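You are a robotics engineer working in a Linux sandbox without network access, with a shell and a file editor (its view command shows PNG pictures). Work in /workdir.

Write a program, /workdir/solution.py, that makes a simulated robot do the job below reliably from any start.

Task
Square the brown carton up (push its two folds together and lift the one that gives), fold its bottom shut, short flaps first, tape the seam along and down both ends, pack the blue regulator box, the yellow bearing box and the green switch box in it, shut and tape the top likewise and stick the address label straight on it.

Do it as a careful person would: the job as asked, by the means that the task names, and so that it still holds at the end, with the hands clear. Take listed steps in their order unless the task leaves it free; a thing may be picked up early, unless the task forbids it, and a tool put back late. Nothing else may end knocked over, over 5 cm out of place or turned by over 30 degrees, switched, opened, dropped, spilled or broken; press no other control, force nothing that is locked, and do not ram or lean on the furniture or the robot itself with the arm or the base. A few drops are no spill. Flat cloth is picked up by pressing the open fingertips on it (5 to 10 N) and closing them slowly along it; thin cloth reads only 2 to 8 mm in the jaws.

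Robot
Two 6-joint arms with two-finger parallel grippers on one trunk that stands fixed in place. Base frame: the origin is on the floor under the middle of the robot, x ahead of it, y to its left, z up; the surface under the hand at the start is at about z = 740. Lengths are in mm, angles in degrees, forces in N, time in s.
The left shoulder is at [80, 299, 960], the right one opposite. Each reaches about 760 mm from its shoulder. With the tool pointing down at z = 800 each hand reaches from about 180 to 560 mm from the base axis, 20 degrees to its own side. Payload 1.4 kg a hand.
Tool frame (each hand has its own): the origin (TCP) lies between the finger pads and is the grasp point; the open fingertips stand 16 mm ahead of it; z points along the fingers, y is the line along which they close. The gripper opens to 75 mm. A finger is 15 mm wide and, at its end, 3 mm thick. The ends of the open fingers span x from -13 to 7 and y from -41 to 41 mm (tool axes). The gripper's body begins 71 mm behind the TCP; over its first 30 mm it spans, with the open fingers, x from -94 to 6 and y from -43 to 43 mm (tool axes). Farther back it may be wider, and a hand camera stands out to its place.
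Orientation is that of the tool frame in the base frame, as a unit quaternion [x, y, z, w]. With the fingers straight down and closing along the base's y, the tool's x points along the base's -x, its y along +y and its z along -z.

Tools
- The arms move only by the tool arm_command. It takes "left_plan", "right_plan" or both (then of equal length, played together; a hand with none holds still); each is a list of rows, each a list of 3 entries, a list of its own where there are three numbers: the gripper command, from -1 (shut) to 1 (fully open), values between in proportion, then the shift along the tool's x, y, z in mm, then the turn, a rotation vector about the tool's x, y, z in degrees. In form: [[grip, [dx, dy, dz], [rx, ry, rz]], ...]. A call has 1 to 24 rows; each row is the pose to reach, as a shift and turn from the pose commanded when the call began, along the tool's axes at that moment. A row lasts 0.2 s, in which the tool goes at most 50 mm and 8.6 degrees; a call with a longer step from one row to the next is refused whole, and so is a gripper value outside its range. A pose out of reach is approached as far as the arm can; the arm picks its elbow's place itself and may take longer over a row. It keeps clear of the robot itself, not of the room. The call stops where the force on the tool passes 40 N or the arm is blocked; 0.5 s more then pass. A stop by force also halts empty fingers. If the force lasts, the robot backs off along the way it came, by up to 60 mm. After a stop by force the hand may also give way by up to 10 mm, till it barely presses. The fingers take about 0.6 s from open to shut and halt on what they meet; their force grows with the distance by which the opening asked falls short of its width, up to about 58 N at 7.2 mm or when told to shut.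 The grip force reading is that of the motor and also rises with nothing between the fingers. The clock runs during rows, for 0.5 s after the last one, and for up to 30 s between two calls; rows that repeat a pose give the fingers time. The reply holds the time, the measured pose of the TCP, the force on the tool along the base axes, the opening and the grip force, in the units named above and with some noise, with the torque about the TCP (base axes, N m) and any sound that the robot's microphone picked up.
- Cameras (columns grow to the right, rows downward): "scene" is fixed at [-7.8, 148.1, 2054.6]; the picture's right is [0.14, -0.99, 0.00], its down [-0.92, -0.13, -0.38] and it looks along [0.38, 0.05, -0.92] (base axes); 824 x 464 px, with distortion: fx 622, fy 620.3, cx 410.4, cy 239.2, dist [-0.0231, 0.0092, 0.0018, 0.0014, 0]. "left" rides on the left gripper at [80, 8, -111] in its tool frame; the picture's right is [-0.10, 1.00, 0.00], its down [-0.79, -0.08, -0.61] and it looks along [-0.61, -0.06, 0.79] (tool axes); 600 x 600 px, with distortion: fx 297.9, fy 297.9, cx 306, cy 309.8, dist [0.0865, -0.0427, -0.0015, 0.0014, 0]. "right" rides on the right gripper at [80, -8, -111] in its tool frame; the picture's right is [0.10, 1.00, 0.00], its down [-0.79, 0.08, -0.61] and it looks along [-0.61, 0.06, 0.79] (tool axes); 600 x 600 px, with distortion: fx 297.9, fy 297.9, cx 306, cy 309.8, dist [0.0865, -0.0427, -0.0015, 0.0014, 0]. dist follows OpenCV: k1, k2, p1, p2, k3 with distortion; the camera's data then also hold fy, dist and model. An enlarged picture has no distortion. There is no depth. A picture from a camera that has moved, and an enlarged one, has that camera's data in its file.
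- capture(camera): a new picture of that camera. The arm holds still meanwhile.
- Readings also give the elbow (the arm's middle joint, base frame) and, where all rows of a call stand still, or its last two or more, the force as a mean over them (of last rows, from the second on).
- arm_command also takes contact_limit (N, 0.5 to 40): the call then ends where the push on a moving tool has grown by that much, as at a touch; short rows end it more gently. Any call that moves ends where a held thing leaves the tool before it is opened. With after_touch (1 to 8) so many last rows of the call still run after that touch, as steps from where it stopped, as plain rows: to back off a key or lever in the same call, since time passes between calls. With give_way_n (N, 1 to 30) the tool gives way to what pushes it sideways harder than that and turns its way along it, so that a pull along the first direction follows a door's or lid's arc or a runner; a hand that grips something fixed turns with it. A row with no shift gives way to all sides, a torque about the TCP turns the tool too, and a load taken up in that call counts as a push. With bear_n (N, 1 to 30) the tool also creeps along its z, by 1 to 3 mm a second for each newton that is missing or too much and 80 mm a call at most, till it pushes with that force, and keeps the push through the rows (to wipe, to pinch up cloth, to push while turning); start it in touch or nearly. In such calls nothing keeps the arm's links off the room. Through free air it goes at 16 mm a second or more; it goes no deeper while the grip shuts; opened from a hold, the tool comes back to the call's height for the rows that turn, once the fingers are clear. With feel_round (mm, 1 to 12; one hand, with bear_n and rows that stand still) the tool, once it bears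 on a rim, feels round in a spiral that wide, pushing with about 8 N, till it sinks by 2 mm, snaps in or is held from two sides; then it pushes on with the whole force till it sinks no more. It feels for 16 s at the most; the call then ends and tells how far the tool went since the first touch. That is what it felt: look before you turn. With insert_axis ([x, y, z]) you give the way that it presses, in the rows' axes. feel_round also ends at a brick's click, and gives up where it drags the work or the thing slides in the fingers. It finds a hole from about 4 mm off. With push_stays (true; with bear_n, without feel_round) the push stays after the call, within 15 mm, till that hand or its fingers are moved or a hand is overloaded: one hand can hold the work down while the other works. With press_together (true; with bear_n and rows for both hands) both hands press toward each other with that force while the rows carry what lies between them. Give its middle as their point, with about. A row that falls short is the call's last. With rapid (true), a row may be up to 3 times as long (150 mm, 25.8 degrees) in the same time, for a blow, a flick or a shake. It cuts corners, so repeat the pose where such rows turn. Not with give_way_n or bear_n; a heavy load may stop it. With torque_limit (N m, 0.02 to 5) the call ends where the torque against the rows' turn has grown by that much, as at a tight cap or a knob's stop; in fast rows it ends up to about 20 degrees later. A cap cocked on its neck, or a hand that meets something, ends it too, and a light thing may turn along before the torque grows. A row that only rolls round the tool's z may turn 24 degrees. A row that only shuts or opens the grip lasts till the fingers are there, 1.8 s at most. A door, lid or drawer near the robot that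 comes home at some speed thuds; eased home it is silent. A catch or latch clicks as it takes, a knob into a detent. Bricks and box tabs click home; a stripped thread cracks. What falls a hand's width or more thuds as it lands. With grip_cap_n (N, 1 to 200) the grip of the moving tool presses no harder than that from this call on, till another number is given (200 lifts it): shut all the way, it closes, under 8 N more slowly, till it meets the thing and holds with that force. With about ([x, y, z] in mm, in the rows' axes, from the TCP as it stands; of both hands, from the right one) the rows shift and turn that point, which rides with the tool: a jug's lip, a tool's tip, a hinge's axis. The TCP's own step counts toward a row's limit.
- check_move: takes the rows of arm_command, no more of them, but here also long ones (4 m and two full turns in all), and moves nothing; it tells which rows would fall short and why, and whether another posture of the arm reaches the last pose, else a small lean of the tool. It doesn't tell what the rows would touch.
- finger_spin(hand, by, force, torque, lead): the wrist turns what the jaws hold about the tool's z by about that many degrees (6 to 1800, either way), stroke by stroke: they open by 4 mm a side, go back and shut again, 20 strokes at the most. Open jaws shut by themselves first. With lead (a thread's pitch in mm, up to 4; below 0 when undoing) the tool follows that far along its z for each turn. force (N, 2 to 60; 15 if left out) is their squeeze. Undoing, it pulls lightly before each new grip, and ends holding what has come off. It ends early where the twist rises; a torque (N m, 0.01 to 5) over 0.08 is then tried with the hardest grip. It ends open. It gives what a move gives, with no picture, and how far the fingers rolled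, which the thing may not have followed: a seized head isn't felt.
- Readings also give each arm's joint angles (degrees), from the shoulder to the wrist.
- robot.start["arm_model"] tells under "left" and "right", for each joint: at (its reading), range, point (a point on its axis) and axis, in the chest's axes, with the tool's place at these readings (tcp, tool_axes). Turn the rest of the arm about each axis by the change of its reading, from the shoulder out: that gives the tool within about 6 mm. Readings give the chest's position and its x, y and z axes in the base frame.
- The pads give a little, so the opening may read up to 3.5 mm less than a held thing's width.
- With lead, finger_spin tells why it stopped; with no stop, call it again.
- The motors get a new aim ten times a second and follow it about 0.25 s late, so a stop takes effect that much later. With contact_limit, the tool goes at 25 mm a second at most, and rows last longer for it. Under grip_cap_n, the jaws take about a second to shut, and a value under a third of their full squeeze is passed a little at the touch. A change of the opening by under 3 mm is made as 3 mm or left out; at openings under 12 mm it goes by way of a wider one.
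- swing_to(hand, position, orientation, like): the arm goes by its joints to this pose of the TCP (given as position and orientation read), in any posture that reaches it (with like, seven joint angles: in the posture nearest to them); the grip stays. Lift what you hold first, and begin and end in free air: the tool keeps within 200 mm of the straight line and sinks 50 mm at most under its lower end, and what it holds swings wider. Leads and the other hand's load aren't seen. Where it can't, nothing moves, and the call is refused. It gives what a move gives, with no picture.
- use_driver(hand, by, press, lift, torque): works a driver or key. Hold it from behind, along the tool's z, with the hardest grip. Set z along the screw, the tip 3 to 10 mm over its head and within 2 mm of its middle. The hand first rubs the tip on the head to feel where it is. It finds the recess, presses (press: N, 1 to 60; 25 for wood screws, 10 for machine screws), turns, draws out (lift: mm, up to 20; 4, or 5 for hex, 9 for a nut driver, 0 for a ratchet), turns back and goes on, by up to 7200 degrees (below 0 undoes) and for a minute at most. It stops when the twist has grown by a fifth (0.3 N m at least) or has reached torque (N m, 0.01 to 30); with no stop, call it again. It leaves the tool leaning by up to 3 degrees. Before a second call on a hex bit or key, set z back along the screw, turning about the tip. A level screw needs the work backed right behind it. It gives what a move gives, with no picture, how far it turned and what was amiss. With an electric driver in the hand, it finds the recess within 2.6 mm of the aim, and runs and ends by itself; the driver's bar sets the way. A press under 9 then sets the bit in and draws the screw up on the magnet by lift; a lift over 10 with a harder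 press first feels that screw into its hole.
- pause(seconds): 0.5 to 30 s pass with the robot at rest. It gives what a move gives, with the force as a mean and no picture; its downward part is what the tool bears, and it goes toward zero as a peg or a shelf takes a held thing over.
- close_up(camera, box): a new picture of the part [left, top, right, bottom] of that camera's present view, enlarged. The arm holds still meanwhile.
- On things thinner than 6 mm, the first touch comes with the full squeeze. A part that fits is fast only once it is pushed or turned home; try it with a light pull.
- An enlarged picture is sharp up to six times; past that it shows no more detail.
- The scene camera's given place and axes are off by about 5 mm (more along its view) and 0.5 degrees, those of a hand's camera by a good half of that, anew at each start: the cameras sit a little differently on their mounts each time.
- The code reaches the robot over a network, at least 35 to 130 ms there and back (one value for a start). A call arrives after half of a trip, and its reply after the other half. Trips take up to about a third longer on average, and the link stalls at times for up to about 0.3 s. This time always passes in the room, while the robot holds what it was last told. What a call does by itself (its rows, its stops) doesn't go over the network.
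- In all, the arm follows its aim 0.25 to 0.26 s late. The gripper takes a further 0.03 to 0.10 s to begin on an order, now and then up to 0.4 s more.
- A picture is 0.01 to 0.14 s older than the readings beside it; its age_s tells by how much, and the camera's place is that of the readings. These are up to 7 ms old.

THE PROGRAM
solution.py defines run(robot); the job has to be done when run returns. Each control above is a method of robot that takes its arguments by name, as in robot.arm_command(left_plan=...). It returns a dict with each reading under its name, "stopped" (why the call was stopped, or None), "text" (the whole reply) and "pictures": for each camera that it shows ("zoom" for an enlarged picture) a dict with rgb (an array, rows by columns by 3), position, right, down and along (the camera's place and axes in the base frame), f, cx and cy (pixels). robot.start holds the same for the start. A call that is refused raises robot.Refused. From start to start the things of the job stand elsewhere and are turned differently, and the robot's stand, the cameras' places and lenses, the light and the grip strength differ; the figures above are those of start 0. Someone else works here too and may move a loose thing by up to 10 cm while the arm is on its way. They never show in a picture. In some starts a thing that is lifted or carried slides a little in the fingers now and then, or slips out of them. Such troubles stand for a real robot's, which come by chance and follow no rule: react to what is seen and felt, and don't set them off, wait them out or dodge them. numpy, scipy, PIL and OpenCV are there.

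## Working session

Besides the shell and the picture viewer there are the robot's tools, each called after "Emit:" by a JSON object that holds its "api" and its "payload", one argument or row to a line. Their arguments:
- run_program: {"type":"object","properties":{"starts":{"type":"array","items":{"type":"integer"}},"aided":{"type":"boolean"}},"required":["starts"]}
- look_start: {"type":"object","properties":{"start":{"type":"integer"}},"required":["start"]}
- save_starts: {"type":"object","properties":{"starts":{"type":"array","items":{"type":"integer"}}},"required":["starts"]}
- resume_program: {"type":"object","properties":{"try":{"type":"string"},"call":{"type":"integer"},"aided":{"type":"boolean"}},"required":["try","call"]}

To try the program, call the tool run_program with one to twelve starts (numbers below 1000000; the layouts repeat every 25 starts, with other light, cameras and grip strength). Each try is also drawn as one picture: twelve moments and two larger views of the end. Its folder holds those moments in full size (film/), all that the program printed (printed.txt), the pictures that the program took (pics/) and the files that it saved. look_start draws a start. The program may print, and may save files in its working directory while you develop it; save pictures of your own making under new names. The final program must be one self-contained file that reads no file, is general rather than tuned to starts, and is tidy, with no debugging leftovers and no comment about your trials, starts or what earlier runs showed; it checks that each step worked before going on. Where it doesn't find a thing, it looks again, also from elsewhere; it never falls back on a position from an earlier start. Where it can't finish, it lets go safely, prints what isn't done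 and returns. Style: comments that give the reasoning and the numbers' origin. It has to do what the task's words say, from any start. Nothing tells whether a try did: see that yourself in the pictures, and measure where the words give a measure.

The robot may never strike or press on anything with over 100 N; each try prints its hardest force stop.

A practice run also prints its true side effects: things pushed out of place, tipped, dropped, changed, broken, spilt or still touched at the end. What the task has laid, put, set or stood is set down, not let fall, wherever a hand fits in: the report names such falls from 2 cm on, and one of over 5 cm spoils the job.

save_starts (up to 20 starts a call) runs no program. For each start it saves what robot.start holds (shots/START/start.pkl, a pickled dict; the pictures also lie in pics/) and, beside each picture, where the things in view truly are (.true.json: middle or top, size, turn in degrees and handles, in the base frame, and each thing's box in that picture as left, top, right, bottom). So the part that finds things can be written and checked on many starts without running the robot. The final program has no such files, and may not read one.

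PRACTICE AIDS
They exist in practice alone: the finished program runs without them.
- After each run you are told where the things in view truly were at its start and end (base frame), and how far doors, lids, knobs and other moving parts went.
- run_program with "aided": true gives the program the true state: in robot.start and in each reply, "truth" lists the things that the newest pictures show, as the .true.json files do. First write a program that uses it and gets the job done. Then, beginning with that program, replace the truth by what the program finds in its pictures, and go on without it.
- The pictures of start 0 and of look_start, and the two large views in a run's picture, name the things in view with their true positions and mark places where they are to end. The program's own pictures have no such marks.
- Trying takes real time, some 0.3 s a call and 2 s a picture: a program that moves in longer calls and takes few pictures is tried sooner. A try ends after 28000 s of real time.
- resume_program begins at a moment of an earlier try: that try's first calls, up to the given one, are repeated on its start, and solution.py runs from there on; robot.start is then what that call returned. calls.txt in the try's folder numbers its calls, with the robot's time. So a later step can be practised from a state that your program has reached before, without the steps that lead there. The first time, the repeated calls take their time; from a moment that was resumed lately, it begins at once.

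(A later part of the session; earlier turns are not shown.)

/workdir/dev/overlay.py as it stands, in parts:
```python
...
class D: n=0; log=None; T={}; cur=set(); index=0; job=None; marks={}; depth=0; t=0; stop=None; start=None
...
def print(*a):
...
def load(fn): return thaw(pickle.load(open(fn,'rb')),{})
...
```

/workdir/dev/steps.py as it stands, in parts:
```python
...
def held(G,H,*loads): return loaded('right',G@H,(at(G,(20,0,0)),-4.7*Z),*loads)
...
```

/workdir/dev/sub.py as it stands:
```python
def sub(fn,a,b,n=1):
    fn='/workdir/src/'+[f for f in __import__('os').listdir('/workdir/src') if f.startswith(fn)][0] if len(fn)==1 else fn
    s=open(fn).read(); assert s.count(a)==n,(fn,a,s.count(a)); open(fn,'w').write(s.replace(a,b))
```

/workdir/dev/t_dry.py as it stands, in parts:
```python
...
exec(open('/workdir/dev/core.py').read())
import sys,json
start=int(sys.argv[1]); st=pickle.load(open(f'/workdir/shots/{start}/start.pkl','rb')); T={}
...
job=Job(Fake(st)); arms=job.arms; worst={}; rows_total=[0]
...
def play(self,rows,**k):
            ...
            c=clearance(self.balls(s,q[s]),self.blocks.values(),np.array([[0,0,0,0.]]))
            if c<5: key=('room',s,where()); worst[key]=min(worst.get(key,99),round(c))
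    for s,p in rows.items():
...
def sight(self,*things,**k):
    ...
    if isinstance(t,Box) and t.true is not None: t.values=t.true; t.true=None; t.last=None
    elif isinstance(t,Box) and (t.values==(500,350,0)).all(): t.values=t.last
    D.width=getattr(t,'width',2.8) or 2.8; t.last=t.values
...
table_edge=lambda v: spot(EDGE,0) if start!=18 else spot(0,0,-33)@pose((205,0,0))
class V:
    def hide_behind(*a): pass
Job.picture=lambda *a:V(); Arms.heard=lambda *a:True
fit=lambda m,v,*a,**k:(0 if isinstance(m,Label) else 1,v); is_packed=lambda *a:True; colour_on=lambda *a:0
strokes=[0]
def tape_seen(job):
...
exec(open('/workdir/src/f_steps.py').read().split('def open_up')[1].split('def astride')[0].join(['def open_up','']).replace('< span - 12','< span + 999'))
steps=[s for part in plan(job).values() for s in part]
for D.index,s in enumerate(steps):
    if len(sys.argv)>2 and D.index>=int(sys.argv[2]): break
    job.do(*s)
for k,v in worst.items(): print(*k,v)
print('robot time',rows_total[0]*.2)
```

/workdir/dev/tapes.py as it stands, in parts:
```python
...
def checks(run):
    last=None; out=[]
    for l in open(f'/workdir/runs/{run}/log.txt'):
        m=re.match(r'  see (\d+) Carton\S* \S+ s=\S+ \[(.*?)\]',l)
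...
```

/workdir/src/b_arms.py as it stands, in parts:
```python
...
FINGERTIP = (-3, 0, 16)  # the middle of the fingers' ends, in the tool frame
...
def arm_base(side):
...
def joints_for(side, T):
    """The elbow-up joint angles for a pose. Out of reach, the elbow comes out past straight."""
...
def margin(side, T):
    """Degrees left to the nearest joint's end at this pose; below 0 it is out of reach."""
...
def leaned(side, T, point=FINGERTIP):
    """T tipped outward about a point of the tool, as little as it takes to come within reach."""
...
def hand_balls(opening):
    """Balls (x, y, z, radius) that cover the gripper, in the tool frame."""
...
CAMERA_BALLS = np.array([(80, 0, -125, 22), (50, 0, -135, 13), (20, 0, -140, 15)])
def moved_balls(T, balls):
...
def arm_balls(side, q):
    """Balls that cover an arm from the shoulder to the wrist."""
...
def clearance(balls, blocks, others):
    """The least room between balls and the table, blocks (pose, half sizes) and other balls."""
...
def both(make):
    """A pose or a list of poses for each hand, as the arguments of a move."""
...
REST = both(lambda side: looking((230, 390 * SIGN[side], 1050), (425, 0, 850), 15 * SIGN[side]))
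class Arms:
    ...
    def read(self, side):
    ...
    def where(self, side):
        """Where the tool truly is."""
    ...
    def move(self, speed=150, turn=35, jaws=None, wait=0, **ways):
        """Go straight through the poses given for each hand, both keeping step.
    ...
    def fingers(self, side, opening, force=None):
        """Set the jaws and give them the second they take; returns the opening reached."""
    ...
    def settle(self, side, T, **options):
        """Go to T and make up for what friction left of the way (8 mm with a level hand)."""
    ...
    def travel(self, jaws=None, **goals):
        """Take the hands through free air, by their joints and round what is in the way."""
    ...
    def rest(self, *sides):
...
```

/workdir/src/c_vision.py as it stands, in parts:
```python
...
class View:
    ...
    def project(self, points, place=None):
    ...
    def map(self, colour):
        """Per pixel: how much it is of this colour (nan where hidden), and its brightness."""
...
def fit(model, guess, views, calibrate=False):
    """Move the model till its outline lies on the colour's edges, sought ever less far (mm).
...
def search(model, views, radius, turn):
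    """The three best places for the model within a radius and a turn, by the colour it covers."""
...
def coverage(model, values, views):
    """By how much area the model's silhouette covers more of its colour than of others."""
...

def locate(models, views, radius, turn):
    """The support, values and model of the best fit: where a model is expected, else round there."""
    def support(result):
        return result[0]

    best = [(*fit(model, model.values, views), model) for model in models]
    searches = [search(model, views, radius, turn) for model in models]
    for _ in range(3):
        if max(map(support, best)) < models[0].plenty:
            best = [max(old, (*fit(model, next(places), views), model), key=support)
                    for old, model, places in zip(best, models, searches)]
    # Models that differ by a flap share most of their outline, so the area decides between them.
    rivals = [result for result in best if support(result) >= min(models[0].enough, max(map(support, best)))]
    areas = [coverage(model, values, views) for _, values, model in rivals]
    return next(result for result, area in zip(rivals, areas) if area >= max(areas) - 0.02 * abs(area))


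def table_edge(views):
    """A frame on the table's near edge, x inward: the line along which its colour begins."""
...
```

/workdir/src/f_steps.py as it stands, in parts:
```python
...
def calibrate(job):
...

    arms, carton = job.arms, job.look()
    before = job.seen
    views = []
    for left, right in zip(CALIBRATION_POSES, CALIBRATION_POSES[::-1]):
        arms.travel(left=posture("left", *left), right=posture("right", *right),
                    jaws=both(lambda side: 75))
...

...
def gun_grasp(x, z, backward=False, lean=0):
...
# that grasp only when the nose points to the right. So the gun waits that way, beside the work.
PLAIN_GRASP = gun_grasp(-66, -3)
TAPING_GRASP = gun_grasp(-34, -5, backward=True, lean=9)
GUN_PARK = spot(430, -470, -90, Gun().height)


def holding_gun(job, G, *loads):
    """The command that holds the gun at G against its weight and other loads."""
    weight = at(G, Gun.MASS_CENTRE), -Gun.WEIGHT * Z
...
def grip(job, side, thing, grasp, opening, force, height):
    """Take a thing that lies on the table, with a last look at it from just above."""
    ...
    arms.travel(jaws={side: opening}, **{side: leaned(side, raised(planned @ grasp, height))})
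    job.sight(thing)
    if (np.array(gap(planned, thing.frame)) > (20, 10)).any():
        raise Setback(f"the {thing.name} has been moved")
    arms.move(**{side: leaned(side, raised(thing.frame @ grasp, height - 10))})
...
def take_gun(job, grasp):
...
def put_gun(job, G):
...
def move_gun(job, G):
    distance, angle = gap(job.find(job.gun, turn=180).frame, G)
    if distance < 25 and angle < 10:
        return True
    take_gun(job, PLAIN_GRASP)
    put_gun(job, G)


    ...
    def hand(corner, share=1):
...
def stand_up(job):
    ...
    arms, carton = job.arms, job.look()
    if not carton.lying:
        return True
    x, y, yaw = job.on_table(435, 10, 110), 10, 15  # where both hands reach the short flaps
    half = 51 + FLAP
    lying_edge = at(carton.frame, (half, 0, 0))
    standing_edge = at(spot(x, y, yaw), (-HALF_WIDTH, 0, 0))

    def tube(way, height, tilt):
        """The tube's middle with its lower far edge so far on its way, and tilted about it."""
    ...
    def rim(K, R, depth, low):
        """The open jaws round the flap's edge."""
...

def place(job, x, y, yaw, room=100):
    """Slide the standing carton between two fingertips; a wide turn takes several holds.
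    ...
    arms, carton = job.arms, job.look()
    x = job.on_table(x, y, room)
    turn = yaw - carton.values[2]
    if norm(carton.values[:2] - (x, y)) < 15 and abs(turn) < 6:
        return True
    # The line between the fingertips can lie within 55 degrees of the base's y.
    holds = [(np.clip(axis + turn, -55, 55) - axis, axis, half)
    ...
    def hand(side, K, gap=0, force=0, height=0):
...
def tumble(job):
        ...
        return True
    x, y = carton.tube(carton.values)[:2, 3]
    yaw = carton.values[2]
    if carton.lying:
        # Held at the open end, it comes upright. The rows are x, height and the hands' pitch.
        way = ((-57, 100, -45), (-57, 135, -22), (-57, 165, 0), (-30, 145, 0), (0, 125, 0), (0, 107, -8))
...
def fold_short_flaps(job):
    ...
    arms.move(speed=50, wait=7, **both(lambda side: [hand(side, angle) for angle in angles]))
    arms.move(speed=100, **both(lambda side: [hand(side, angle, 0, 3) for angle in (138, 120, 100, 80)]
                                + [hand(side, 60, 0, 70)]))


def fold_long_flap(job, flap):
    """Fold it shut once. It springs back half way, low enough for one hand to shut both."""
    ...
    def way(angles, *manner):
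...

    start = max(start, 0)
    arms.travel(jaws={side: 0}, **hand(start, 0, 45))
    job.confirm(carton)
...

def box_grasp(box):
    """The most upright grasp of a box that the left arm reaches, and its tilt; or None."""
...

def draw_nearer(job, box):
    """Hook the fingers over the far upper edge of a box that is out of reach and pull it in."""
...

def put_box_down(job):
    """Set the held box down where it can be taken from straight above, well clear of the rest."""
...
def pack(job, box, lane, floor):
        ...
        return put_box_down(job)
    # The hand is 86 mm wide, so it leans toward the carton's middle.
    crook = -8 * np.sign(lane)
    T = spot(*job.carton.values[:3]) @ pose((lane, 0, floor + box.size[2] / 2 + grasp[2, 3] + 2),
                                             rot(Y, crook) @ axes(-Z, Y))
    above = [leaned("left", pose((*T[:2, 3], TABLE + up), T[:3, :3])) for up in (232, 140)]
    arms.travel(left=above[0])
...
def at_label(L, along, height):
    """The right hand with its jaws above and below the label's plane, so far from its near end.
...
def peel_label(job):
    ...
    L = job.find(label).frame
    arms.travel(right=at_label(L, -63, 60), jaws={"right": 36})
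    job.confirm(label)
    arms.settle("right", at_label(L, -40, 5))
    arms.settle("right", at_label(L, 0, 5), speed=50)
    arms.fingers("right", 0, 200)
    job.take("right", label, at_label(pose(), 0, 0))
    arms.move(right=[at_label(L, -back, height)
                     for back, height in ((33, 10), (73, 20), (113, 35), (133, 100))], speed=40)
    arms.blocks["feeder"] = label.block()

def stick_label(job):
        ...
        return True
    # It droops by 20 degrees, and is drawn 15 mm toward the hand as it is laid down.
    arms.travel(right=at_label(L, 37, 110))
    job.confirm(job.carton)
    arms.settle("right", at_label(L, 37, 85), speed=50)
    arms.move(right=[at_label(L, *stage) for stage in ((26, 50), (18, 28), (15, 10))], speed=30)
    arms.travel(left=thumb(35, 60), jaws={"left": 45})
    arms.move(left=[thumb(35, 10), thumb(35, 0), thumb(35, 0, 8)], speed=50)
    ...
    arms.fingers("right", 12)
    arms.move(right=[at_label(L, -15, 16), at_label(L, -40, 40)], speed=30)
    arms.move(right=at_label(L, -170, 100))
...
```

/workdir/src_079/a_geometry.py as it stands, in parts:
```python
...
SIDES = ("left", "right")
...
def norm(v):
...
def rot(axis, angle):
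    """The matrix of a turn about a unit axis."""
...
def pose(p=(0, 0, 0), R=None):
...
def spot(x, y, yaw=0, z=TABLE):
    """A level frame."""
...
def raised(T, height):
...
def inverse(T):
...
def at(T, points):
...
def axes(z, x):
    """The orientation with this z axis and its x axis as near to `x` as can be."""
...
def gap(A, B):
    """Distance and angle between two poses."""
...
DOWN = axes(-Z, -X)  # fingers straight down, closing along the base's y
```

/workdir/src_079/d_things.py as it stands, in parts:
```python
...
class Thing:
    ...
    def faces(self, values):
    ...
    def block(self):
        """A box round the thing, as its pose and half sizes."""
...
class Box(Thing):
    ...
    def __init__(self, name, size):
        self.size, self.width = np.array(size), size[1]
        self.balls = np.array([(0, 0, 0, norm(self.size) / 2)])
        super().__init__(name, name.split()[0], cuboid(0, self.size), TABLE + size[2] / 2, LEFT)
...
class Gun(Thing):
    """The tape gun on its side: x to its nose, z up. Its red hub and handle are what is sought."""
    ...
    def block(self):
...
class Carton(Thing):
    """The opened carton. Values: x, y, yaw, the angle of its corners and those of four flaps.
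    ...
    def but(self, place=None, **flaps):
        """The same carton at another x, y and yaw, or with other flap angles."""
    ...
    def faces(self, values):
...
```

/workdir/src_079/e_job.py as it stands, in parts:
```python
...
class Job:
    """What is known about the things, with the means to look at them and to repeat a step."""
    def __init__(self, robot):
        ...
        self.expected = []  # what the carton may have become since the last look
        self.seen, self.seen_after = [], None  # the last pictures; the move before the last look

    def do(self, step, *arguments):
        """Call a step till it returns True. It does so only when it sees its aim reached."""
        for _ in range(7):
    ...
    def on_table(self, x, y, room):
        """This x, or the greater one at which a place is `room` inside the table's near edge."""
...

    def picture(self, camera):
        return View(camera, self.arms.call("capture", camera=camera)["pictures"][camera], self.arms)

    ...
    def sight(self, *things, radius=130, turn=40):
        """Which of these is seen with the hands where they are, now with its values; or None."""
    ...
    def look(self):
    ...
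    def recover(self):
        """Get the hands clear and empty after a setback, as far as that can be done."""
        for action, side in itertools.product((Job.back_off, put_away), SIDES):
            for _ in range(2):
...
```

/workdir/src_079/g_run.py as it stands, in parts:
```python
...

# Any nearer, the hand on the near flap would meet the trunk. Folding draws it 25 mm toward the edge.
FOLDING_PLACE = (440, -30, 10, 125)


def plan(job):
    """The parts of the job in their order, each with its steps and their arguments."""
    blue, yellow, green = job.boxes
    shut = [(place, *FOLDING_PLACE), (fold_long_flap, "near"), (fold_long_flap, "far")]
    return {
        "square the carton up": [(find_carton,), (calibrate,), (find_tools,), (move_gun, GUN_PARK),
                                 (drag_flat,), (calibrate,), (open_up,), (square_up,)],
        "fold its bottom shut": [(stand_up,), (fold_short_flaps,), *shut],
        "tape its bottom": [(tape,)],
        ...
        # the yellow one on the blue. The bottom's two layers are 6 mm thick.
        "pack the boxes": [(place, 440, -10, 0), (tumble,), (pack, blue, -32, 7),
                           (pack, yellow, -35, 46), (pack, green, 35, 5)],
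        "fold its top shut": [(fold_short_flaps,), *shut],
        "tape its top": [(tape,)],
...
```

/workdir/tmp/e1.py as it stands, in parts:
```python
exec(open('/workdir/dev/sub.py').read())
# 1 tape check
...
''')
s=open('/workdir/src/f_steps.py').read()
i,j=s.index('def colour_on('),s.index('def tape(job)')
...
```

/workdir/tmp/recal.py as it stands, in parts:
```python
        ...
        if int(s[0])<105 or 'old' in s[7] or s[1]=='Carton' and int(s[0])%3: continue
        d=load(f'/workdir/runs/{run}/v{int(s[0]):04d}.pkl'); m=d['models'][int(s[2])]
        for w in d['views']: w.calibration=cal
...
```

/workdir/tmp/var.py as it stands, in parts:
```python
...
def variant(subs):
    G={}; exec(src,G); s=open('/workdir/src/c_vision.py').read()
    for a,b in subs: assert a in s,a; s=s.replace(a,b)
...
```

View /workdir/tmp/m.png

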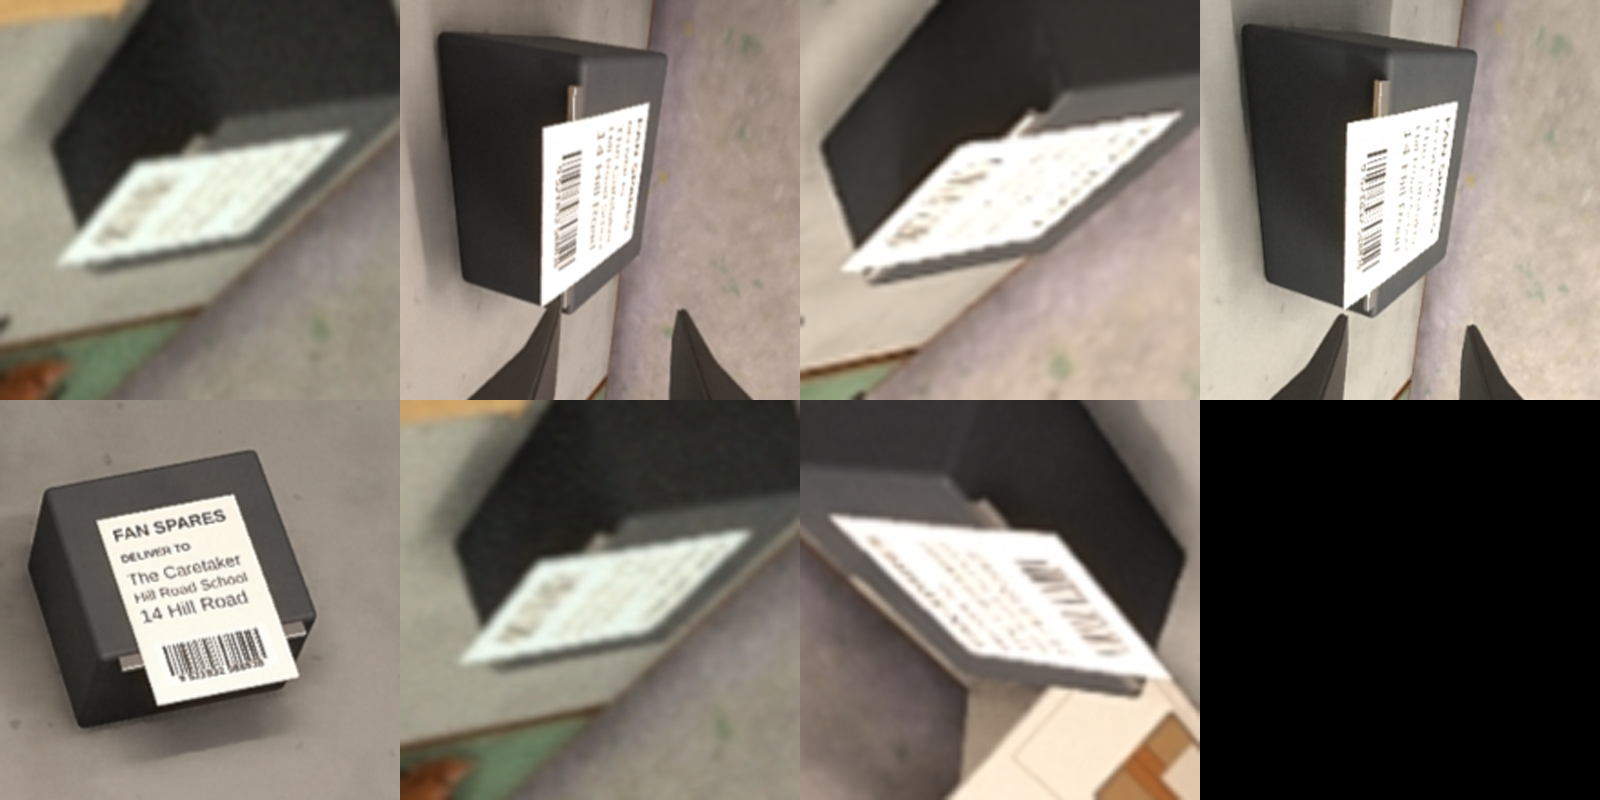

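```bash
cd /workdir; cat > tmp/t_gunreach.py <<'E'
exec(open('/workdir/dev/core.py').read())
grasps=[(b,l) for l in (0,15,-15,30,-30) for b in (False,True)]
def room(g,P): return min(margin('right',raised(P@gun_grasp(-66,-3,*g),up)) for up in (0,45))
print('park',{g:round(room(g,GUN_PARK)) for g in grasps})
for x,y in ((420,-470),(420,-300),(550,-300),(330,-300),(500,-200),(600,-200),(430,-100),(330,-150),(560,-420)):
    o=''
    for yaw in range(-180,180,20):
        P=spot(x,y,yaw,769); ok=[i for i,g in enumerate(grasps) if min(room(g,P),room(g,GUN_PARK))>3]
        o+=f' {ok[0] if ok else "-"}'
    print(x,y,o)
E
python3 tmp/t_gunreach.py; grep -n -B3 -A25 "slipped" runs/079_start44/log.txt | cut -c1-200 | sed -n 1,90p
```

```text
park {(False, 0): 42, (True, 0): 18, (False, 15): 45, (True, 15): 25, (False, -15): 35, (True, -15): 11, (False, 30): 39, (True, 30): 31, (False, -30): 25, (True, -30): 2}
420 -470  1 1 1 0 0 0 0 0 0 0 0 0 0 0 1 1 1 1
420 -300  1 1 1 1 0 0 0 0 0 0 0 0 0 0 0 1 1 1
550 -300  - - 5 5 0 0 0 0 0 0 0 0 0 0 0 - - -
330 -300  1 1 1 1 0 0 0 0 0 0 0 0 0 0 0 1 1 1
500 -200  5 5 5 5 1 0 0 0 0 0 0 0 0 0 0 0 5 5
600 -200  - - - - 4 - 1 2 2 2 2 2 2 - - - - -
430 -100  5 5 5 1 1 0 0 0 0 0 0 0 0 0 0 0 0 1
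330 -150  1 1 1 1 1 0 0 0 0 0 0 0 0 0 0 0 0 1
560 -420  - - - 0 0 0 0 0 0 0 0 0 1 - 4 - - -
517-         roller [-136.4 -414.2  -66.3]
518-  ## tape: the arm stopped: stopped in row 14 (right hand): the held thing left the tool; the commanded pose is now the measured one
519-    664 back_off:1172 l tip[ 414   17 1025] e[10 -1 71] r[ -8 -10   1] F[-1  0 -3] o56.6
520:  ## the tape gun has slipped out of the fingers
521-    665 let_go:1159 r tip[ 503 -392  887] e[0 0 0] r[0 0 0] F[-1 -0  0] o45.3
522-    666 back_off:1172 r tip[ 483 -390  971] e[ 1  1 -7] r[ 0  1 -0] F[ 2  1 -2] o45.3
523-STEP 667 t=1198 [23] tape  #1
524-    668 look:1133 l tip[ 288  256 1052] e[ 0  7 21] r[ -8 -10   1] F[2 4 3] o56.6 | r tip[ 288 -251 1030] e[ 2 -0  1] r[-1 -0 -0] F[ 1 -1  1] o45.3
525-  see 672 Carton#1 slr s=0.87 [421.4 -51.   14.6  91.4  54.4  53.1  85.8  74.3] (1.3s) TRUE mid[430.5 -39.5 792. ] front[348.0, -66.0, 792.0] tilt90 yaw106 in[431.0, -41.0, 748.0] 16 fbf=90 lbf=90
526-STEP 673 t=1206 [23] place [425, -50, 17] #0
527-  see 674 Gun#0 s s=0.91 [ 531.  -443.7 -170.7] (0.4s) TRUE [548.0, -429.0, 769.0] yaw-170 tilt0
528-    677 grip:1257 r tip[ 578 -393  825] e[ 1 -0  5] r[ 0 -1  0] F[-13   3  -0] o50.1
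529-  see 679 Gun#0 sr s=0.77 [ 531.7 -445.1 -170.9] (0.4s) TRUE [548.0, -429.0, 769.0] yaw-170 tilt0
530-     margin right -39 [ 594.1 -417.9  826. ] [-14.3  62.6  44.7  72.7  90.  156.6]
531-    680 grip:1261 r tip[ 579 -393  818] e[1 1 8] r[ 0 -1  1] F[-10   2   0] o50.1
532-     margin right -39 [ 594.1 -417.9  766. ] [-14.3  66.1  51.7  62.2  90.  156.6]
533-    681 grip:1262 r tip[ 588 -394  777] e[ 9 -0 28] r[ 0 -3  1] F[ 5 -2  9] o49.9
534-  ## move_gun: something is in the right hand's way
535-     margin right -4 [ 588.2 -392.3  893.3] [-14.4  65.1  24.8  87.7  89.1 116.8]
536-    682 back_off:1172 r tip[ 590 -395  881] e[ 5 -1  5] r[-1 -2 -0] F[-12   5  -3] o50.1
537-STEP 683 t=1225 [23] move_gun  #1
538-  see 685 Gun#0 sr s=0.77 [ 533.  -444.9 -171.8] (0.4s) TRUE [549.0, -429.0, 769.0] yaw-171 tilt0
539-    686 grip:1257 r tip[ 576 -394  812] e[-3  0 -8] r[1 1 0] F[10 -3  1] o50.1
540-  see 688 Gun#0 sr s=0.77 [ 532.7 -444.8 -171.8] (0.5s) TRUE [549.0, -429.0, 769.0] yaw-171 tilt0
541-     margin right -40 [ 595.6 -418.6  826. ] [-14.2  63.1  43.6  73.2  90.  157.6]
542-    689 grip:1261 r tip[ 575 -394  801] e[-4 -0 -9] r[1 1 0] F[14 -2 -1] o50.1
543-     margin right -40 [ 595.6 -418.6  766. ] [-14.2  66.6  50.7  62.7  90.  157.6]
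544-    690 grip:1262 r tip[ 583 -394  778] e[ 3  0 29] r[ 0 -1  0] F[ 4 -1 10] o49.9
545-  ## move_gun: something is in the right hand's way
```

```bash
cd /workdir; cat > tmp/e2.py <<'E'
exec(open('/workdir/dev/sub.py').read())
s=open('/workdir/src/c_vision.py').read()
i,j=s.index('def locate('),s.index('def table_edge')
s=s[:i]+'''def locate(models, views, radius, turn):
    """The support, values and model of the best fit: where a model is expected, else round there."""
    def best():
        return max(result[0] for result in results)

    results = [(*fit(model, model.values, views), model) for model in models]
    searches = [search(model, views, radius, turn) for model in models]
    for _ in range(3):
        if best() < models[0].plenty:
            results += [(*fit(model, next(places), views), model) for model, places in zip(models, searches)]
    # Models that differ by a flap share most of their outline, and a wrong fit can tuck what does
    # not agree behind an arm. So the area decides, and of near equals the first is taken.
    rivals = [result for result in results if result[0] >= min(best(), max(models[0].enough, best() - 0.15))]
    areas = [coverage(model, values, views) for _, values, model in rivals]
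    return next(result for result, area in zip(rivals, areas) if area >= max(areas) - 0.02 * abs(area))


'''+s[j:]
open('/workdir/src/c_vision.py','w').write(s)
sub('f','''PLAIN_GRASP = gun_grasp(-66, -3)
''','')
sub('f','''GUN_PARK = spot(430, -470, -90, Gun().height)
''','''GUN_PARK = spot(430, -470, -90, Gun().height)
# For merely moving it. All keep the fingers' sides clear of the roll, and all reach the park.
CARRYING_GRASPS = ([gun_grasp(-66, -3, False, lean) for lean in (0, 15, 30)]
                   + [gun_grasp(-40, -3, True, lean) for lean in (0, -12, -24)])
''')
sub('f','''    job.sight(thing)
    if (np.array(gap(planned, thing.frame)) > (20, 10)).any():
''','''    if not job.sight(thing) or (np.array(gap(planned, thing.frame)) > (20, 10)).any():
''')
sub('f','''    distance, angle = gap(job.find(job.gun, turn=180).frame, G)
    if distance < 25 and angle < 10:
        return True
    take_gun(job, PLAIN_GRASP)
    put_gun(job, G)
''','''    """Lay the gun at G; by way of its park if no one grasp is in reach at both places."""
    def room(grasp, goal):
        return min(5, *(margin("right", raised(P @ grasp, up)) for P in (start, goal) for up in (0, 45)))

    job.arms.rest("right")
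    start = job.find(job.gun, turn=180).frame
    distance, angle = gap(start, G)
    if distance < 25 and angle < 10:
        return True
    goals = [G] if gap(start, GUN_PARK)[0] < 40 else [G, GUN_PARK]
    goal, grasp = max(itertools.product(goals, CARRYING_GRASPS), key=lambda way: room(*way[::-1]))
    take_gun(job, grasp)
    put_gun(job, goal)
''')
# recover: right hand first
sub('e','itertools.product((Job.back_off, put_away), SIDES)','itertools.product((Job.back_off, put_away), SIDES[::-1])')
# label
sub('f','''    arms.travel(right=at_label(L, -63, 60), jaws={"right": 36})
    job.confirm(label)
    arms.settle("right", at_label(L, -40, 5))
    arms.settle("right", at_label(L, 0, 5), speed=50)
    arms.fingers("right", 0, 200)
    job.take("right", label, at_label(pose(), 0, 0))
    arms.move(right=[at_label(L, -back, height)
                     for back, height in ((33, 10), (73, 20), (113, 35), (133, 100))], speed=40)
''','''    arms.travel(right=at_label(L, -63, 60), jaws={"right": 44})
    job.confirm(label)
    # Rather too high than too low: the upper finger would strike the feeder's bar as it shuts.
    arms.settle("right", at_label(L, -40, 13))
    arms.settle("right", at_label(L, 0, 13), speed=50)
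    job.take("right", label, at_label(pose(), 0, 0))
    arms.fingers("right", 0, 5)
    arms.fingers("right", 0, 200)
    arms.move(right=[at_label(L, -back, height)
                     for back, height in ((33, 16), (73, 24), (113, 35), (133, 100))], speed=40)
''')
sub('f','''    # It droops by 20 degrees, and is drawn 15 mm toward the hand as it is laid down.
    arms.travel(right=at_label(L, 37, 110))
    job.confirm(job.carton)
    arms.settle("right", at_label(L, 37, 85), speed=50)
    arms.move(right=[at_label(L, *stage) for stage in ((26, 50), (18, 28), (15, 10))], speed=30)
''','''    # It droops by 20 degrees, so its far end lands first and the hand draws back as it comes down.
    arms.travel(right=at_label(L, 22, 110))
    job.confirm(job.carton)
    arms.settle("right", at_label(L, 22, 85), speed=50)
    arms.move(right=[at_label(L, *stage) for stage in ((11, 50), (3, 28), (0, 10))], speed=30)
''')
sub('f','[at_label(L, -15, 16), at_label(L, -40, 40)]','[at_label(L, -30, 16), at_label(L, -55, 40)]')
E
python3 tmp/e2.py
cat > dev/relook.py <<'E'
# relook.py run... : redo every look with the present code; report where the outcome differs from the log
exec(open('/workdir/dev/core.py').read())
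import sys,time,re
for run in sys.argv[1:]:
    L=open(f'/workdir/runs/{run}/log.txt').read(); k=0
    for s in re.findall(r'see (\d+) (\w+)\S*#(\d) (\w+) s=([\d.]+) \[([^\]]+)\].*TRUE (.*)',L):
        if float(s[4])>.86 and s[1]!='Carton' or s[1]=='Label' and float(s[4])<.4: continue
        k+=1
        if k>75: break
        d=load(f'/workdir/runs/{run}/v{int(s[0]):04d}.pkl'); ms=d['models']
        sup,v,m=locate(ms,d['views'],d['radius'],d['turn']); o=np.array(s[5].split(),float)
        if ms.index(m)!=int(s[2]) or np.abs(v-o).max()>3: print(run[-2:],s[0],s[1],f'#{s[2]} {s[4]}',o,f'-> #{ms.index(m)} {sup:.2f}',v,s[6][:200].replace('bf=90',''),flush=True)
E
nproc; (OMP_NUM_THREADS=1 python3 dev/relook.py 079_start{27,29,34,36,38} > tmp/r1.txt 2>&1 &  OMP_NUM_THREADS=1 python3 dev/relook.py 079_start{42,44,45,47,49} > tmp/r2.txt 2>&1 & ) ; sleep 1
```

```text
2
```

```bash
cd /workdir; for d in runs/079_*; do echo "$(basename $d) $(grep -E 'fold_short_flaps:' $d/log.txt | awk 'NR%4==3' | grep -oE '[lr] tip\[[^]]*\]' | sed -E 's/tip\[ *[-0-9]+ +[-0-9]+ +([0-9]+)\]/\1/' | tr '\n' ' ')"; done; cat tmp/r1.txt tmp/r2.txt
```

```text
079_start27 l 837 r 845 l 767 r 758 
079_start29 l 837 r 846 l 764 r 756 
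079_start34 l 839 r 842 l 767 r 760 
079_start36 l 836 r 848 l 765 r 758 
079_start38 l 836 r 847 l 766 r 758 
079_start42 l 836 r 850 
079_start44 l 835 r 846 l 766 r 754 
079_start45 l 836 r 847 
079_start47 l 834 r 847 l 763 r 808 
079_start49 l 836 r 846 
44 532 Box #0 0.46 [339.9 350.4 -23.9] -> #0 0.46 [346.  330.6  65.8] [363.0, 349.0, 757.0] yaw-177 tilt0
```

```bash
cd /workdir; cat > tmp/e3.py <<'E'
exec(open('/workdir/dev/sub.py').read())
s=open('/workdir/src/f_steps.py').read()
i,j=s.index('def box_grasp('),s.index('def draw_nearer')
s=s[:i]+'''def find_boxes(job):
    for box in job.boxes:
        find_box(job, box)
    return True


def find_box(job, box):
    """Look for a box. Beyond the work area, only the table as far as the boxes is known to be free."""
    job.find(box, radius=300, turn=90)
    job.fence(box.faces(box.values)[..., 1].max() + 8)


def packing_place(job):
    """Within 390 mm of the left shoulder, or the hand would not reach over the rim."""
    x = job.on_table(395, 100, 60)
    return x, min(100 + 1.8 * (x - 395), 170), 0


def surroundings(job, box, place):
    """The blocks that a box has round it with the carton at this place."""
    others = [block for name, block in job.arms.blocks.items() if name not in (box.name, "carton")]
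    return others + [job.carton.but(place).block()]


def box_grasp(job, box, place):
    """The most upright grasp of a box that is in reach and has room, and its tilt; or None."""
    height = box.size[2] / 2
    blocks = surroundings(job, box, place)
    on_tool = np.vstack([hand_balls(box.opening), CAMERA_BALLS])
    other_arm = arm_balls("right", joints_for("right", REST["right"]))
    turns = range(0, 360, 90 if box.size[0] == box.size[1] else 180)
    choices = itertools.product(range(-55, 56, 5), range(-15, 16, 5), (0, 8, -8), turns)
    for tilt, crook, skew, turn in sorted(choices, key=lambda c: np.abs(c[:3]) @ (0.1, 0.25, 0.2) + 3 * bool(c[0])):
        # The fingertips stay 4 mm above the table; the box aligns itself between the jaws.
        grasp = pose((0, 0, max(height - 14, 20 - height) + 0.4 * abs(crook)),
                     rot(Z, turn + skew) @ rot(X, crook) @ DOWN @ rot(Y, tilt))
        way = [raised(box.frame @ grasp, up) for up in (0, 50)]
        if min(margin("left", T) for T in way) > 5:
            balls = np.vstack([moved_balls(way[0], on_tool), arm_balls("left", joints_for("left", way[0]))])
            if clearance(balls, blocks, other_arm) > -2:  # the balls are fatter than the hand
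                return grasp, tilt
    return None, None


'''+s[j:]
i,j=s.index('def put_box_down('),s.index('    # The hand is 86 mm wide')
s=s[:i]+'''def take_box(job, box, grasp):
    """Lift a box; returns by how much the hand is off its middle, along the tool's x."""
    grip(job, "left", box, grasp, box.opening, 20, 50)  # 20 N hold it surely and do not dent it
    off = at(inverse(box.frame @ grasp), job.arms.where("left")[:3, 3])[0]
    job.arms.move(left=raised(box.frame @ grasp, 50))
    return off


def put_box_down(job):
    """Set the held box down where it can be taken from straight above, well clear of the rest."""
    arms = job.arms
    box, grasp = job.held["left"]
    blocks = surroundings(job, box, packing_place(job)) + [job.carton.block()]
    places = [spot(job.on_table(x, y, 55), y, yaw, box.height) for x in range(350, 511, 20)
              for y in range(300, 481, 20) for yaw in (0, 90, 180, 270)]
    places = [B for B in places if (B @ grasp)[1, 1] > 0.9 and margin("left", B @ grasp) > 3]
    B = max(places, key=lambda B: min(
        [norm(np.maximum(np.abs(at(inverse(T), B[:3, 3])) - half, 0)) for T, half in blocks]
        + [110]) - 0.1 * B[0, 3])
    arms.travel(left=leaned("left", raised(B @ grasp, 50)))
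    arms.move(left=B @ grasp, speed=60)
    job.let_go("left", box.opening)
    arms.move(left=leaned("left", raised(B @ grasp, 60)))


def fetch(job, box):
    """Bring a box nearer to where it can be taken from straight above."""
    y = box.values[1]
    if y < job.carton.values[1] + 200:  # behind the carton, the arm would lean on the flaps
        job.do(place, job.before_feeder(425), np.clip(y - 240, -120, -10), 0)
    grasp = box_grasp(job, box, job.carton.values[:3])[0]
    if grasp is None:
        return draw_nearer(job, box)
    take_box(job, box, grasp)
    put_box_down(job)


def pack(job, box, lane, floor):
    """Set a box into the carton, `lane` beyond its middle and `floor` above the table."""
    arms = job.arms
    find_box(job, box)
    grasp, tilt = box_grasp(job, box, packing_place(job))
    if grasp is None or tilt:  # a tilted hand would not fit into the carton
        return fetch(job, box)
    job.do(place, *packing_place(job), 60)
    off = take_box(job, box, grasp)
'''+s[j:]
open('/workdir/src/f_steps.py','w').write(s)
sub('f','''                                             rot(Y, crook) @ axes(-Z, Y))
''','''                                             rot(Y, crook) @ axes(-Z, Y)) @ pose((off, 0, 0))
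''')
sub('d','''        self.size, self.width = np.array(size), size[1]
''','''        self.size, self.width, self.opening = np.array(size), size[1], size[1] + 20
''')
sub('e','''        self.seen, self.seen_after = [], None  # the last pictures; the move before the last look
''','''        self.seen, self.seen_after = [], None  # the last pictures; the move before the last look
        self.leftmost = 0
        self.fence(arm_base("left")[1] + 250)
''')
sub('e','''    def picture(self, camera):
''','''    def before_feeder(self, x):
        """This x, or the lesser one at which the carton can be turned without meeting the label."""
        return min(x, self.label.values[0] - 235)

    def fence(self, y):
        """Widen the work area to the left. Beyond it, things may stand as high as the open carton."""
        self.leftmost = max(self.leftmost, y)
        self.arms.blocks["beyond"] = spot(500, self.leftmost + 300), np.array([500, 300, 170])

    def picture(self, camera):
''')
sub('f','''def place(job, x, y, yaw, room=100):''','''def place(job, x, y, yaw, room=100, slack=15):''')
sub('f','''    x = job.on_table(x, y, room)
    turn = yaw - carton.values[2]
    if norm(carton.values[:2] - (x, y)) < 15 and abs(turn) < 6:
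''','''    turn = yaw - carton.values[2]
    x = job.on_table(x if abs(turn) < 25 else job.before_feeder(x), y, room)
    if norm(carton.values[:2] - (x, y)) < slack and abs(turn) < 0.4 * slack:
''')
sub('f','''    x, y = carton.tube(carton.values)[:2, 3]
    yaw = carton.values[2]
    if carton.lying:
''','''    if not carton.lying:
        job.do(place, job.before_feeder(440), -10, 0)
        carton = job.carton
    x, y = carton.tube(carton.values)[:2, 3]
    yaw = carton.values[2]
    if carton.lying:
''')
sub('f','''    arms.move(speed=100, **both(lambda side: [hand(side, angle, 0, 3) for angle in (138, 120, 100, 80)]
''','''    # Shut flaps are hard to see, but the fingers tell: at the stop they are 80 mm below the rim.
    depths = both(lambda side: carton.height - at(arms.where(side), FINGERTIP)[2])
    job.expect(carton.but(**both(lambda side: np.interp(depths[side], (35, 70), (60, 88)))))
    arms.move(speed=100, **both(lambda side: [hand(side, angle, 0, 3) for angle in (138, 120, 100, 80)]
''')
sub('f','''    arms, carton = job.arms, job.look()
    start = carton.angle(flap)
    if start > 38:
        return True
    side, yaw''','''    if job.look().angle(flap) > 38:
        return True
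    job.do(place, *FOLDING_PLACE, 15 if flap == "near" else 35)
    arms, carton = job.arms, job.carton
    side, yaw''')
sub('f','''    start = max(start, 0)
''','''    start = max(carton.angle(flap), 0)
''')
sub('f','''def fold_long_flap(''','''# Any nearer, the hand on the near flap would meet the trunk. Folding draws it 25 mm toward the edge.
FOLDING_PLACE = (440, -30, 10, 125)


def fold_long_flap(''')
sub('g','''# Any nearer, the hand on the near flap would meet the trunk. Folding draws it 25 mm toward the edge.
FOLDING_PLACE = (440, -30, 10, 125)


''','')
sub('g','''    shut = [(place, *FOLDING_PLACE), (fold_long_flap, "near"), (fold_long_flap, "far")]
''','''    shut = [(fold_short_flaps,), (fold_long_flap, "near"), (fold_long_flap, "far")]
''')
sub('g','[(stand_up,), (fold_short_flaps,), *shut]','[(stand_up,), *shut]')
sub('g','[(fold_short_flaps,), *shut]','shut')
sub('g','[(place, 440, -10, 0), (tumble,), (pack, blue, -32, 7),','[(tumble,), (find_boxes,), (pack, blue, -32, 7),')
E
python3 tmp/e3.py; cat src/g_run.py | head -30; cat tmp/r1.txt tmp/r2.txt
```

```text
# ---------------------------------------------------------------------------- the job

def plan(job):
    """The parts of the job in their order, each with its steps and their arguments."""
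    blue, yellow, green = job.boxes
    shut = [(fold_short_flaps,), (fold_long_flap, "near"), (fold_long_flap, "far")]
    return {
        "square the carton up": [(find_carton,), (calibrate,), (find_tools,), (move_gun, GUN_PARK),
                                 (drag_flat,), (calibrate,), (open_up,), (square_up,)],
        "fold its bottom shut": [(stand_up,), *shut],
        "tape its bottom": [(tape,)],
        # The short flaps have to swing in between the boxes' ends, so all stand in the middle,
        # the yellow one on the blue. The bottom's two layers are 6 mm thick.
        "pack the boxes": [(tumble,), (find_boxes,), (pack, blue, -32, 7),
                           (pack, yellow, -35, 46), (pack, green, 35, 5)],
        "fold its top shut": shut,
        "tape its top": [(tape,)],
        "stick the label on": [(place, *LABELLING_PLACE), (peel_label,), (stick_label,)],
        "put the tape gun back": [(return_gun,)],
    }


def return_gun(job):
    return job.gun_home is None or move_gun(job, job.gun_home)


def run(robot):
    job = Job(robot)
29 581 Box #0 0.00 [480. 380.   0.] -> #0 0.00 [180. 434. -90.] [368.0, 415.0, 755.0] yaw-110 tilt0
34 62 Gun #0 0.61 [ 465.7 -531.5 -240.4] -> #0 0.58 [ 427.9 -466.3  -88.7] [426.0, -469.0, 769.0] yaw-89 tilt0
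44 532 Box #0 0.46 [339.9 350.4 -23.9] -> #0 0.46 [346.  330.6  65.8] [363.0, 349.0, 757.0] yaw-177 tilt0
```

```bash
cd /workdir; python3 - <<'E'
s=open('dev/t_dry.py').read()
s=s.replace("class V:\n    def hide_behind(*a): pass\n","class V:\n    def hide_behind(*a): pass\n    def project(*a): return np.zeros((9,2))+3\n    def map(*a): return np.zeros((9,9,2),np.float32)\n")
s=s.replace("is_packed=lambda *a:True; colour_on=lambda *a:0","")
s=s.replace("steps=[s for part","""_bg=box_grasp
def box_grasp(job,box,place):
    g,t=_bg(job,box,place); notes.append(f"{box.name[0]}{box.values.round().astype(int)}:"+('none' if g is None else f"t{t}c{np.degrees(np.arcsin(g[2,1])):.0f}")); return g,t
notes=[]
_pl=place
def place(job,*a):
    r=_pl(job,*a)
    if not r and 'pack' in steps[D.index][0].__name__: notes.append(f'place{job.expected[0].values[:2].round()}')
    return r
steps=[s for part""")
s=s.replace("print('robot time'","print(start,*notes)\nprint('robot time'")
s=s.replace("elif isinstance(t,Box) and (t.values==(500,350,0)).all(): t.values=t.last","")
open('dev/t_dry.py','w').write(s)
E
time python3 dev/t_dry.py 22; cat tmp/r1.txt tmp/r2.txt; pgrep -f relook
```

```text
room left 7:square_up:245 1
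margin left 8:stand_up:297 (1.3, array([ 60.,  30.,  54.,  87., 121., -18.]), 'off', array([0., 0.]))
margin left 8:stand_up:305 (-15.1, array([ 36.,  62.,  14.,  84., 113., -43.]), 'off', array([5., 0.]))
room left 10:look:107 -25
room left 12:look:107 2
room right 15:look:107 1
margin left 15:pack:715 (-0.0, array([ -10.,   18.,   92.,   70.,   90., -118.]), 'off', array([0., 0.]))
room left 15:pack:715 -9
room left 19:look:107 -25
arms 24:stick_label:782 -19
22 b[ 451  342 -110]:t0c0 place[397. 104.] y[476 521  34]:t25c0 y[476 521  34]:t25c0 y[392 340  90]:t0c0 g[633 328 -16]:t-25c0 g[633 328 -16]:t-25c0 g[392 340   0]:t0c0
robot time 1101.2
29 581 Box #0 0.00 [480. 380.   0.] -> #0 0.00 [180. 434. -90.] [368.0, 415.0, 755.0] yaw-110 tilt0
34 62 Gun #0 0.61 [ 465.7 -531.5 -240.4] -> #0 0.58 [ 427.9 -466.3  -88.7] [426.0, -469.0, 769.0] yaw-89 tilt0
44 532 Box #0 0.46 [339.9 350.4 -23.9] -> #0 0.46 [346.  330.6  65.8] [363.0, 349.0, 757.0] yaw-177 tilt0
13224
13225
real	1m24.193s
user	0m55.838s
sys	0m0.181s
```

```bash
cd /workdir; python3 - <<'E'
s=open('dev/t_dry.py').read()
s=s.replace("for D.index,s in enumerate(steps):\n","""if os.environ.get('PACK'):
    job.edge=table_edge(0); job.gun.values=np.r_[430,-470,-90.]; job.sight(job.gun); job.sight(job.label); arms.rest()
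    job.carton=Carton([job.on_table(job.before_feeder(440),-10,100),-10,0,90,0,0,0,0],other_end=90); steps=[s for s in steps if s[0].__name__ in('pack','find_boxes')]
for D.index,s in enumerate(steps):
""")
s=s.replace("import sys,json","import sys,json,os")
s=s.replace("            if c<5: key=('room',s,where()); worst[key]=min(worst.get(key,99),round(c))","""            if c<5:
                nm=min(self.blocks,key=lambda k:clearance(self.balls(s,q[s]),[self.blocks[k]],np.array([[0,0,0,0.]])))
                key=('room',s,where(),nm[:6] if clearance(self.balls(s,q[s]),[],np.array([[0,0,0,0.]]))>c+.01 else 'table'); worst[key]=min(worst.get(key,(99,)),(round(c),i,n))""")
open('dev/t_dry.py','w').write(s)
E
sleep 120; cat tmp/r1.txt tmp/r2.txt;  pgrep -f relook; for s in 22 24 7; do PACK=1 python3 dev/t_dry.py $s; done
```

```text
29 581 Box #0 0.00 [480. 380.   0.] -> #0 0.00 [180. 434. -90.] [368.0, 415.0, 755.0] yaw-110 tilt0
34 62 Gun #0 0.61 [ 465.7 -531.5 -240.4] -> #0 0.58 [ 427.9 -466.3  -88.7] [426.0, -469.0, 769.0] yaw-89 tilt0
38 460 Box #0 0.00 [480. 380.   0.] -> #0 0.00 [180. 428. -90.] [299.0, 330.0, 760.0] yaw-7 tilt0
44 532 Box #0 0.46 [339.9 350.4 -23.9] -> #0 0.46 [346.  330.6  65.8] [363.0, 349.0, 757.0] yaw-177 tilt0
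47 357 Gun #0 0.00 [ 430.6 -470.2  -89.9] -> #0 0.00 [ 414.6 -358.2 -239.9] [423.0, -460.0, 769.0] yaw-89 tilt0 (old)
47 516 Box #0 0.66 [492.  517.5  24.6] -> #0 0.61 [492.4 515.4  33. ] [477.0, 521.0, 755.0] yaw34 tilt0
13225
room right 1:look:107 carton (-22, 0, 36)
margin left 1:pack:715 (-0.0, array([ -10.,   18.,   92.,   70.,   90., -118.]), 'off', array([0., 0.]))
room left 1:pack:715 carton (-9, 26, 27)
22 b[ 451  342 -110]:t0c0 place[397. 104.] y[476 521  34]:t25c0 y[476 521  34]:t25c0 y[392 340  90]:t0c0 g[633 328 -16]:t-25c0 g[633 328 -16]:t-25c0 g[392 340   0]:t0c0
robot time 145.0
room left 1:put_box_down:683 beyond (1, 0, 30)
room right 1:look:107 carton (-20, 0, 36)
room left 3:look:107 carton (-23, 0, 34)
margin left 3:draw_nearer:658 (1.0, array([15., 80., 30., 20., 90., -0.]), 'off', array([0., 0.]))
room right 3:look:107 carton (-25, 0, 36)
room left 3:pack:715 carton (-2, 22, 23)
24 b[536 518 -93]:t25c0 b[536 518 -93]:t25c0 b[370 340   0]:t0c0 place[395. 100.] y[ 525  385 -171]:t0c0 g[692 131  57]:none place[ 425. -109.] g[692 131  57]:none g[595 157  57]:t0c10 place[395. 100.]
robot time 191.0
room right 1:look:107 carton (-20, 0, 36)
room left 1:grip:77 beyond (0, 14, 15)
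room left 1:pack:715 carton (4, 20, 22)
room left 2:pack:715 carton (3, 20, 21)
room left 3:look:107 carton (-25, 0, 34)
room right 3:look:107 carton (-25, 0, 36)
room left 3:pack:715 carton (2, 22, 23)
7 b[384 498 164]:t0c15 place[395. 100.] y[ 699  312 -110]:t-45c0 y[ 699  312 -110]:t-45c0 y[375 340 -90]:t0c0 g[ 715  176 -180]:t-50c0 place[425. -64.] g[ 715  176 -180]:t-50c0 g[375 340 180]:t0c0 place[395. 100.]
robot time 188.20000000000002
```

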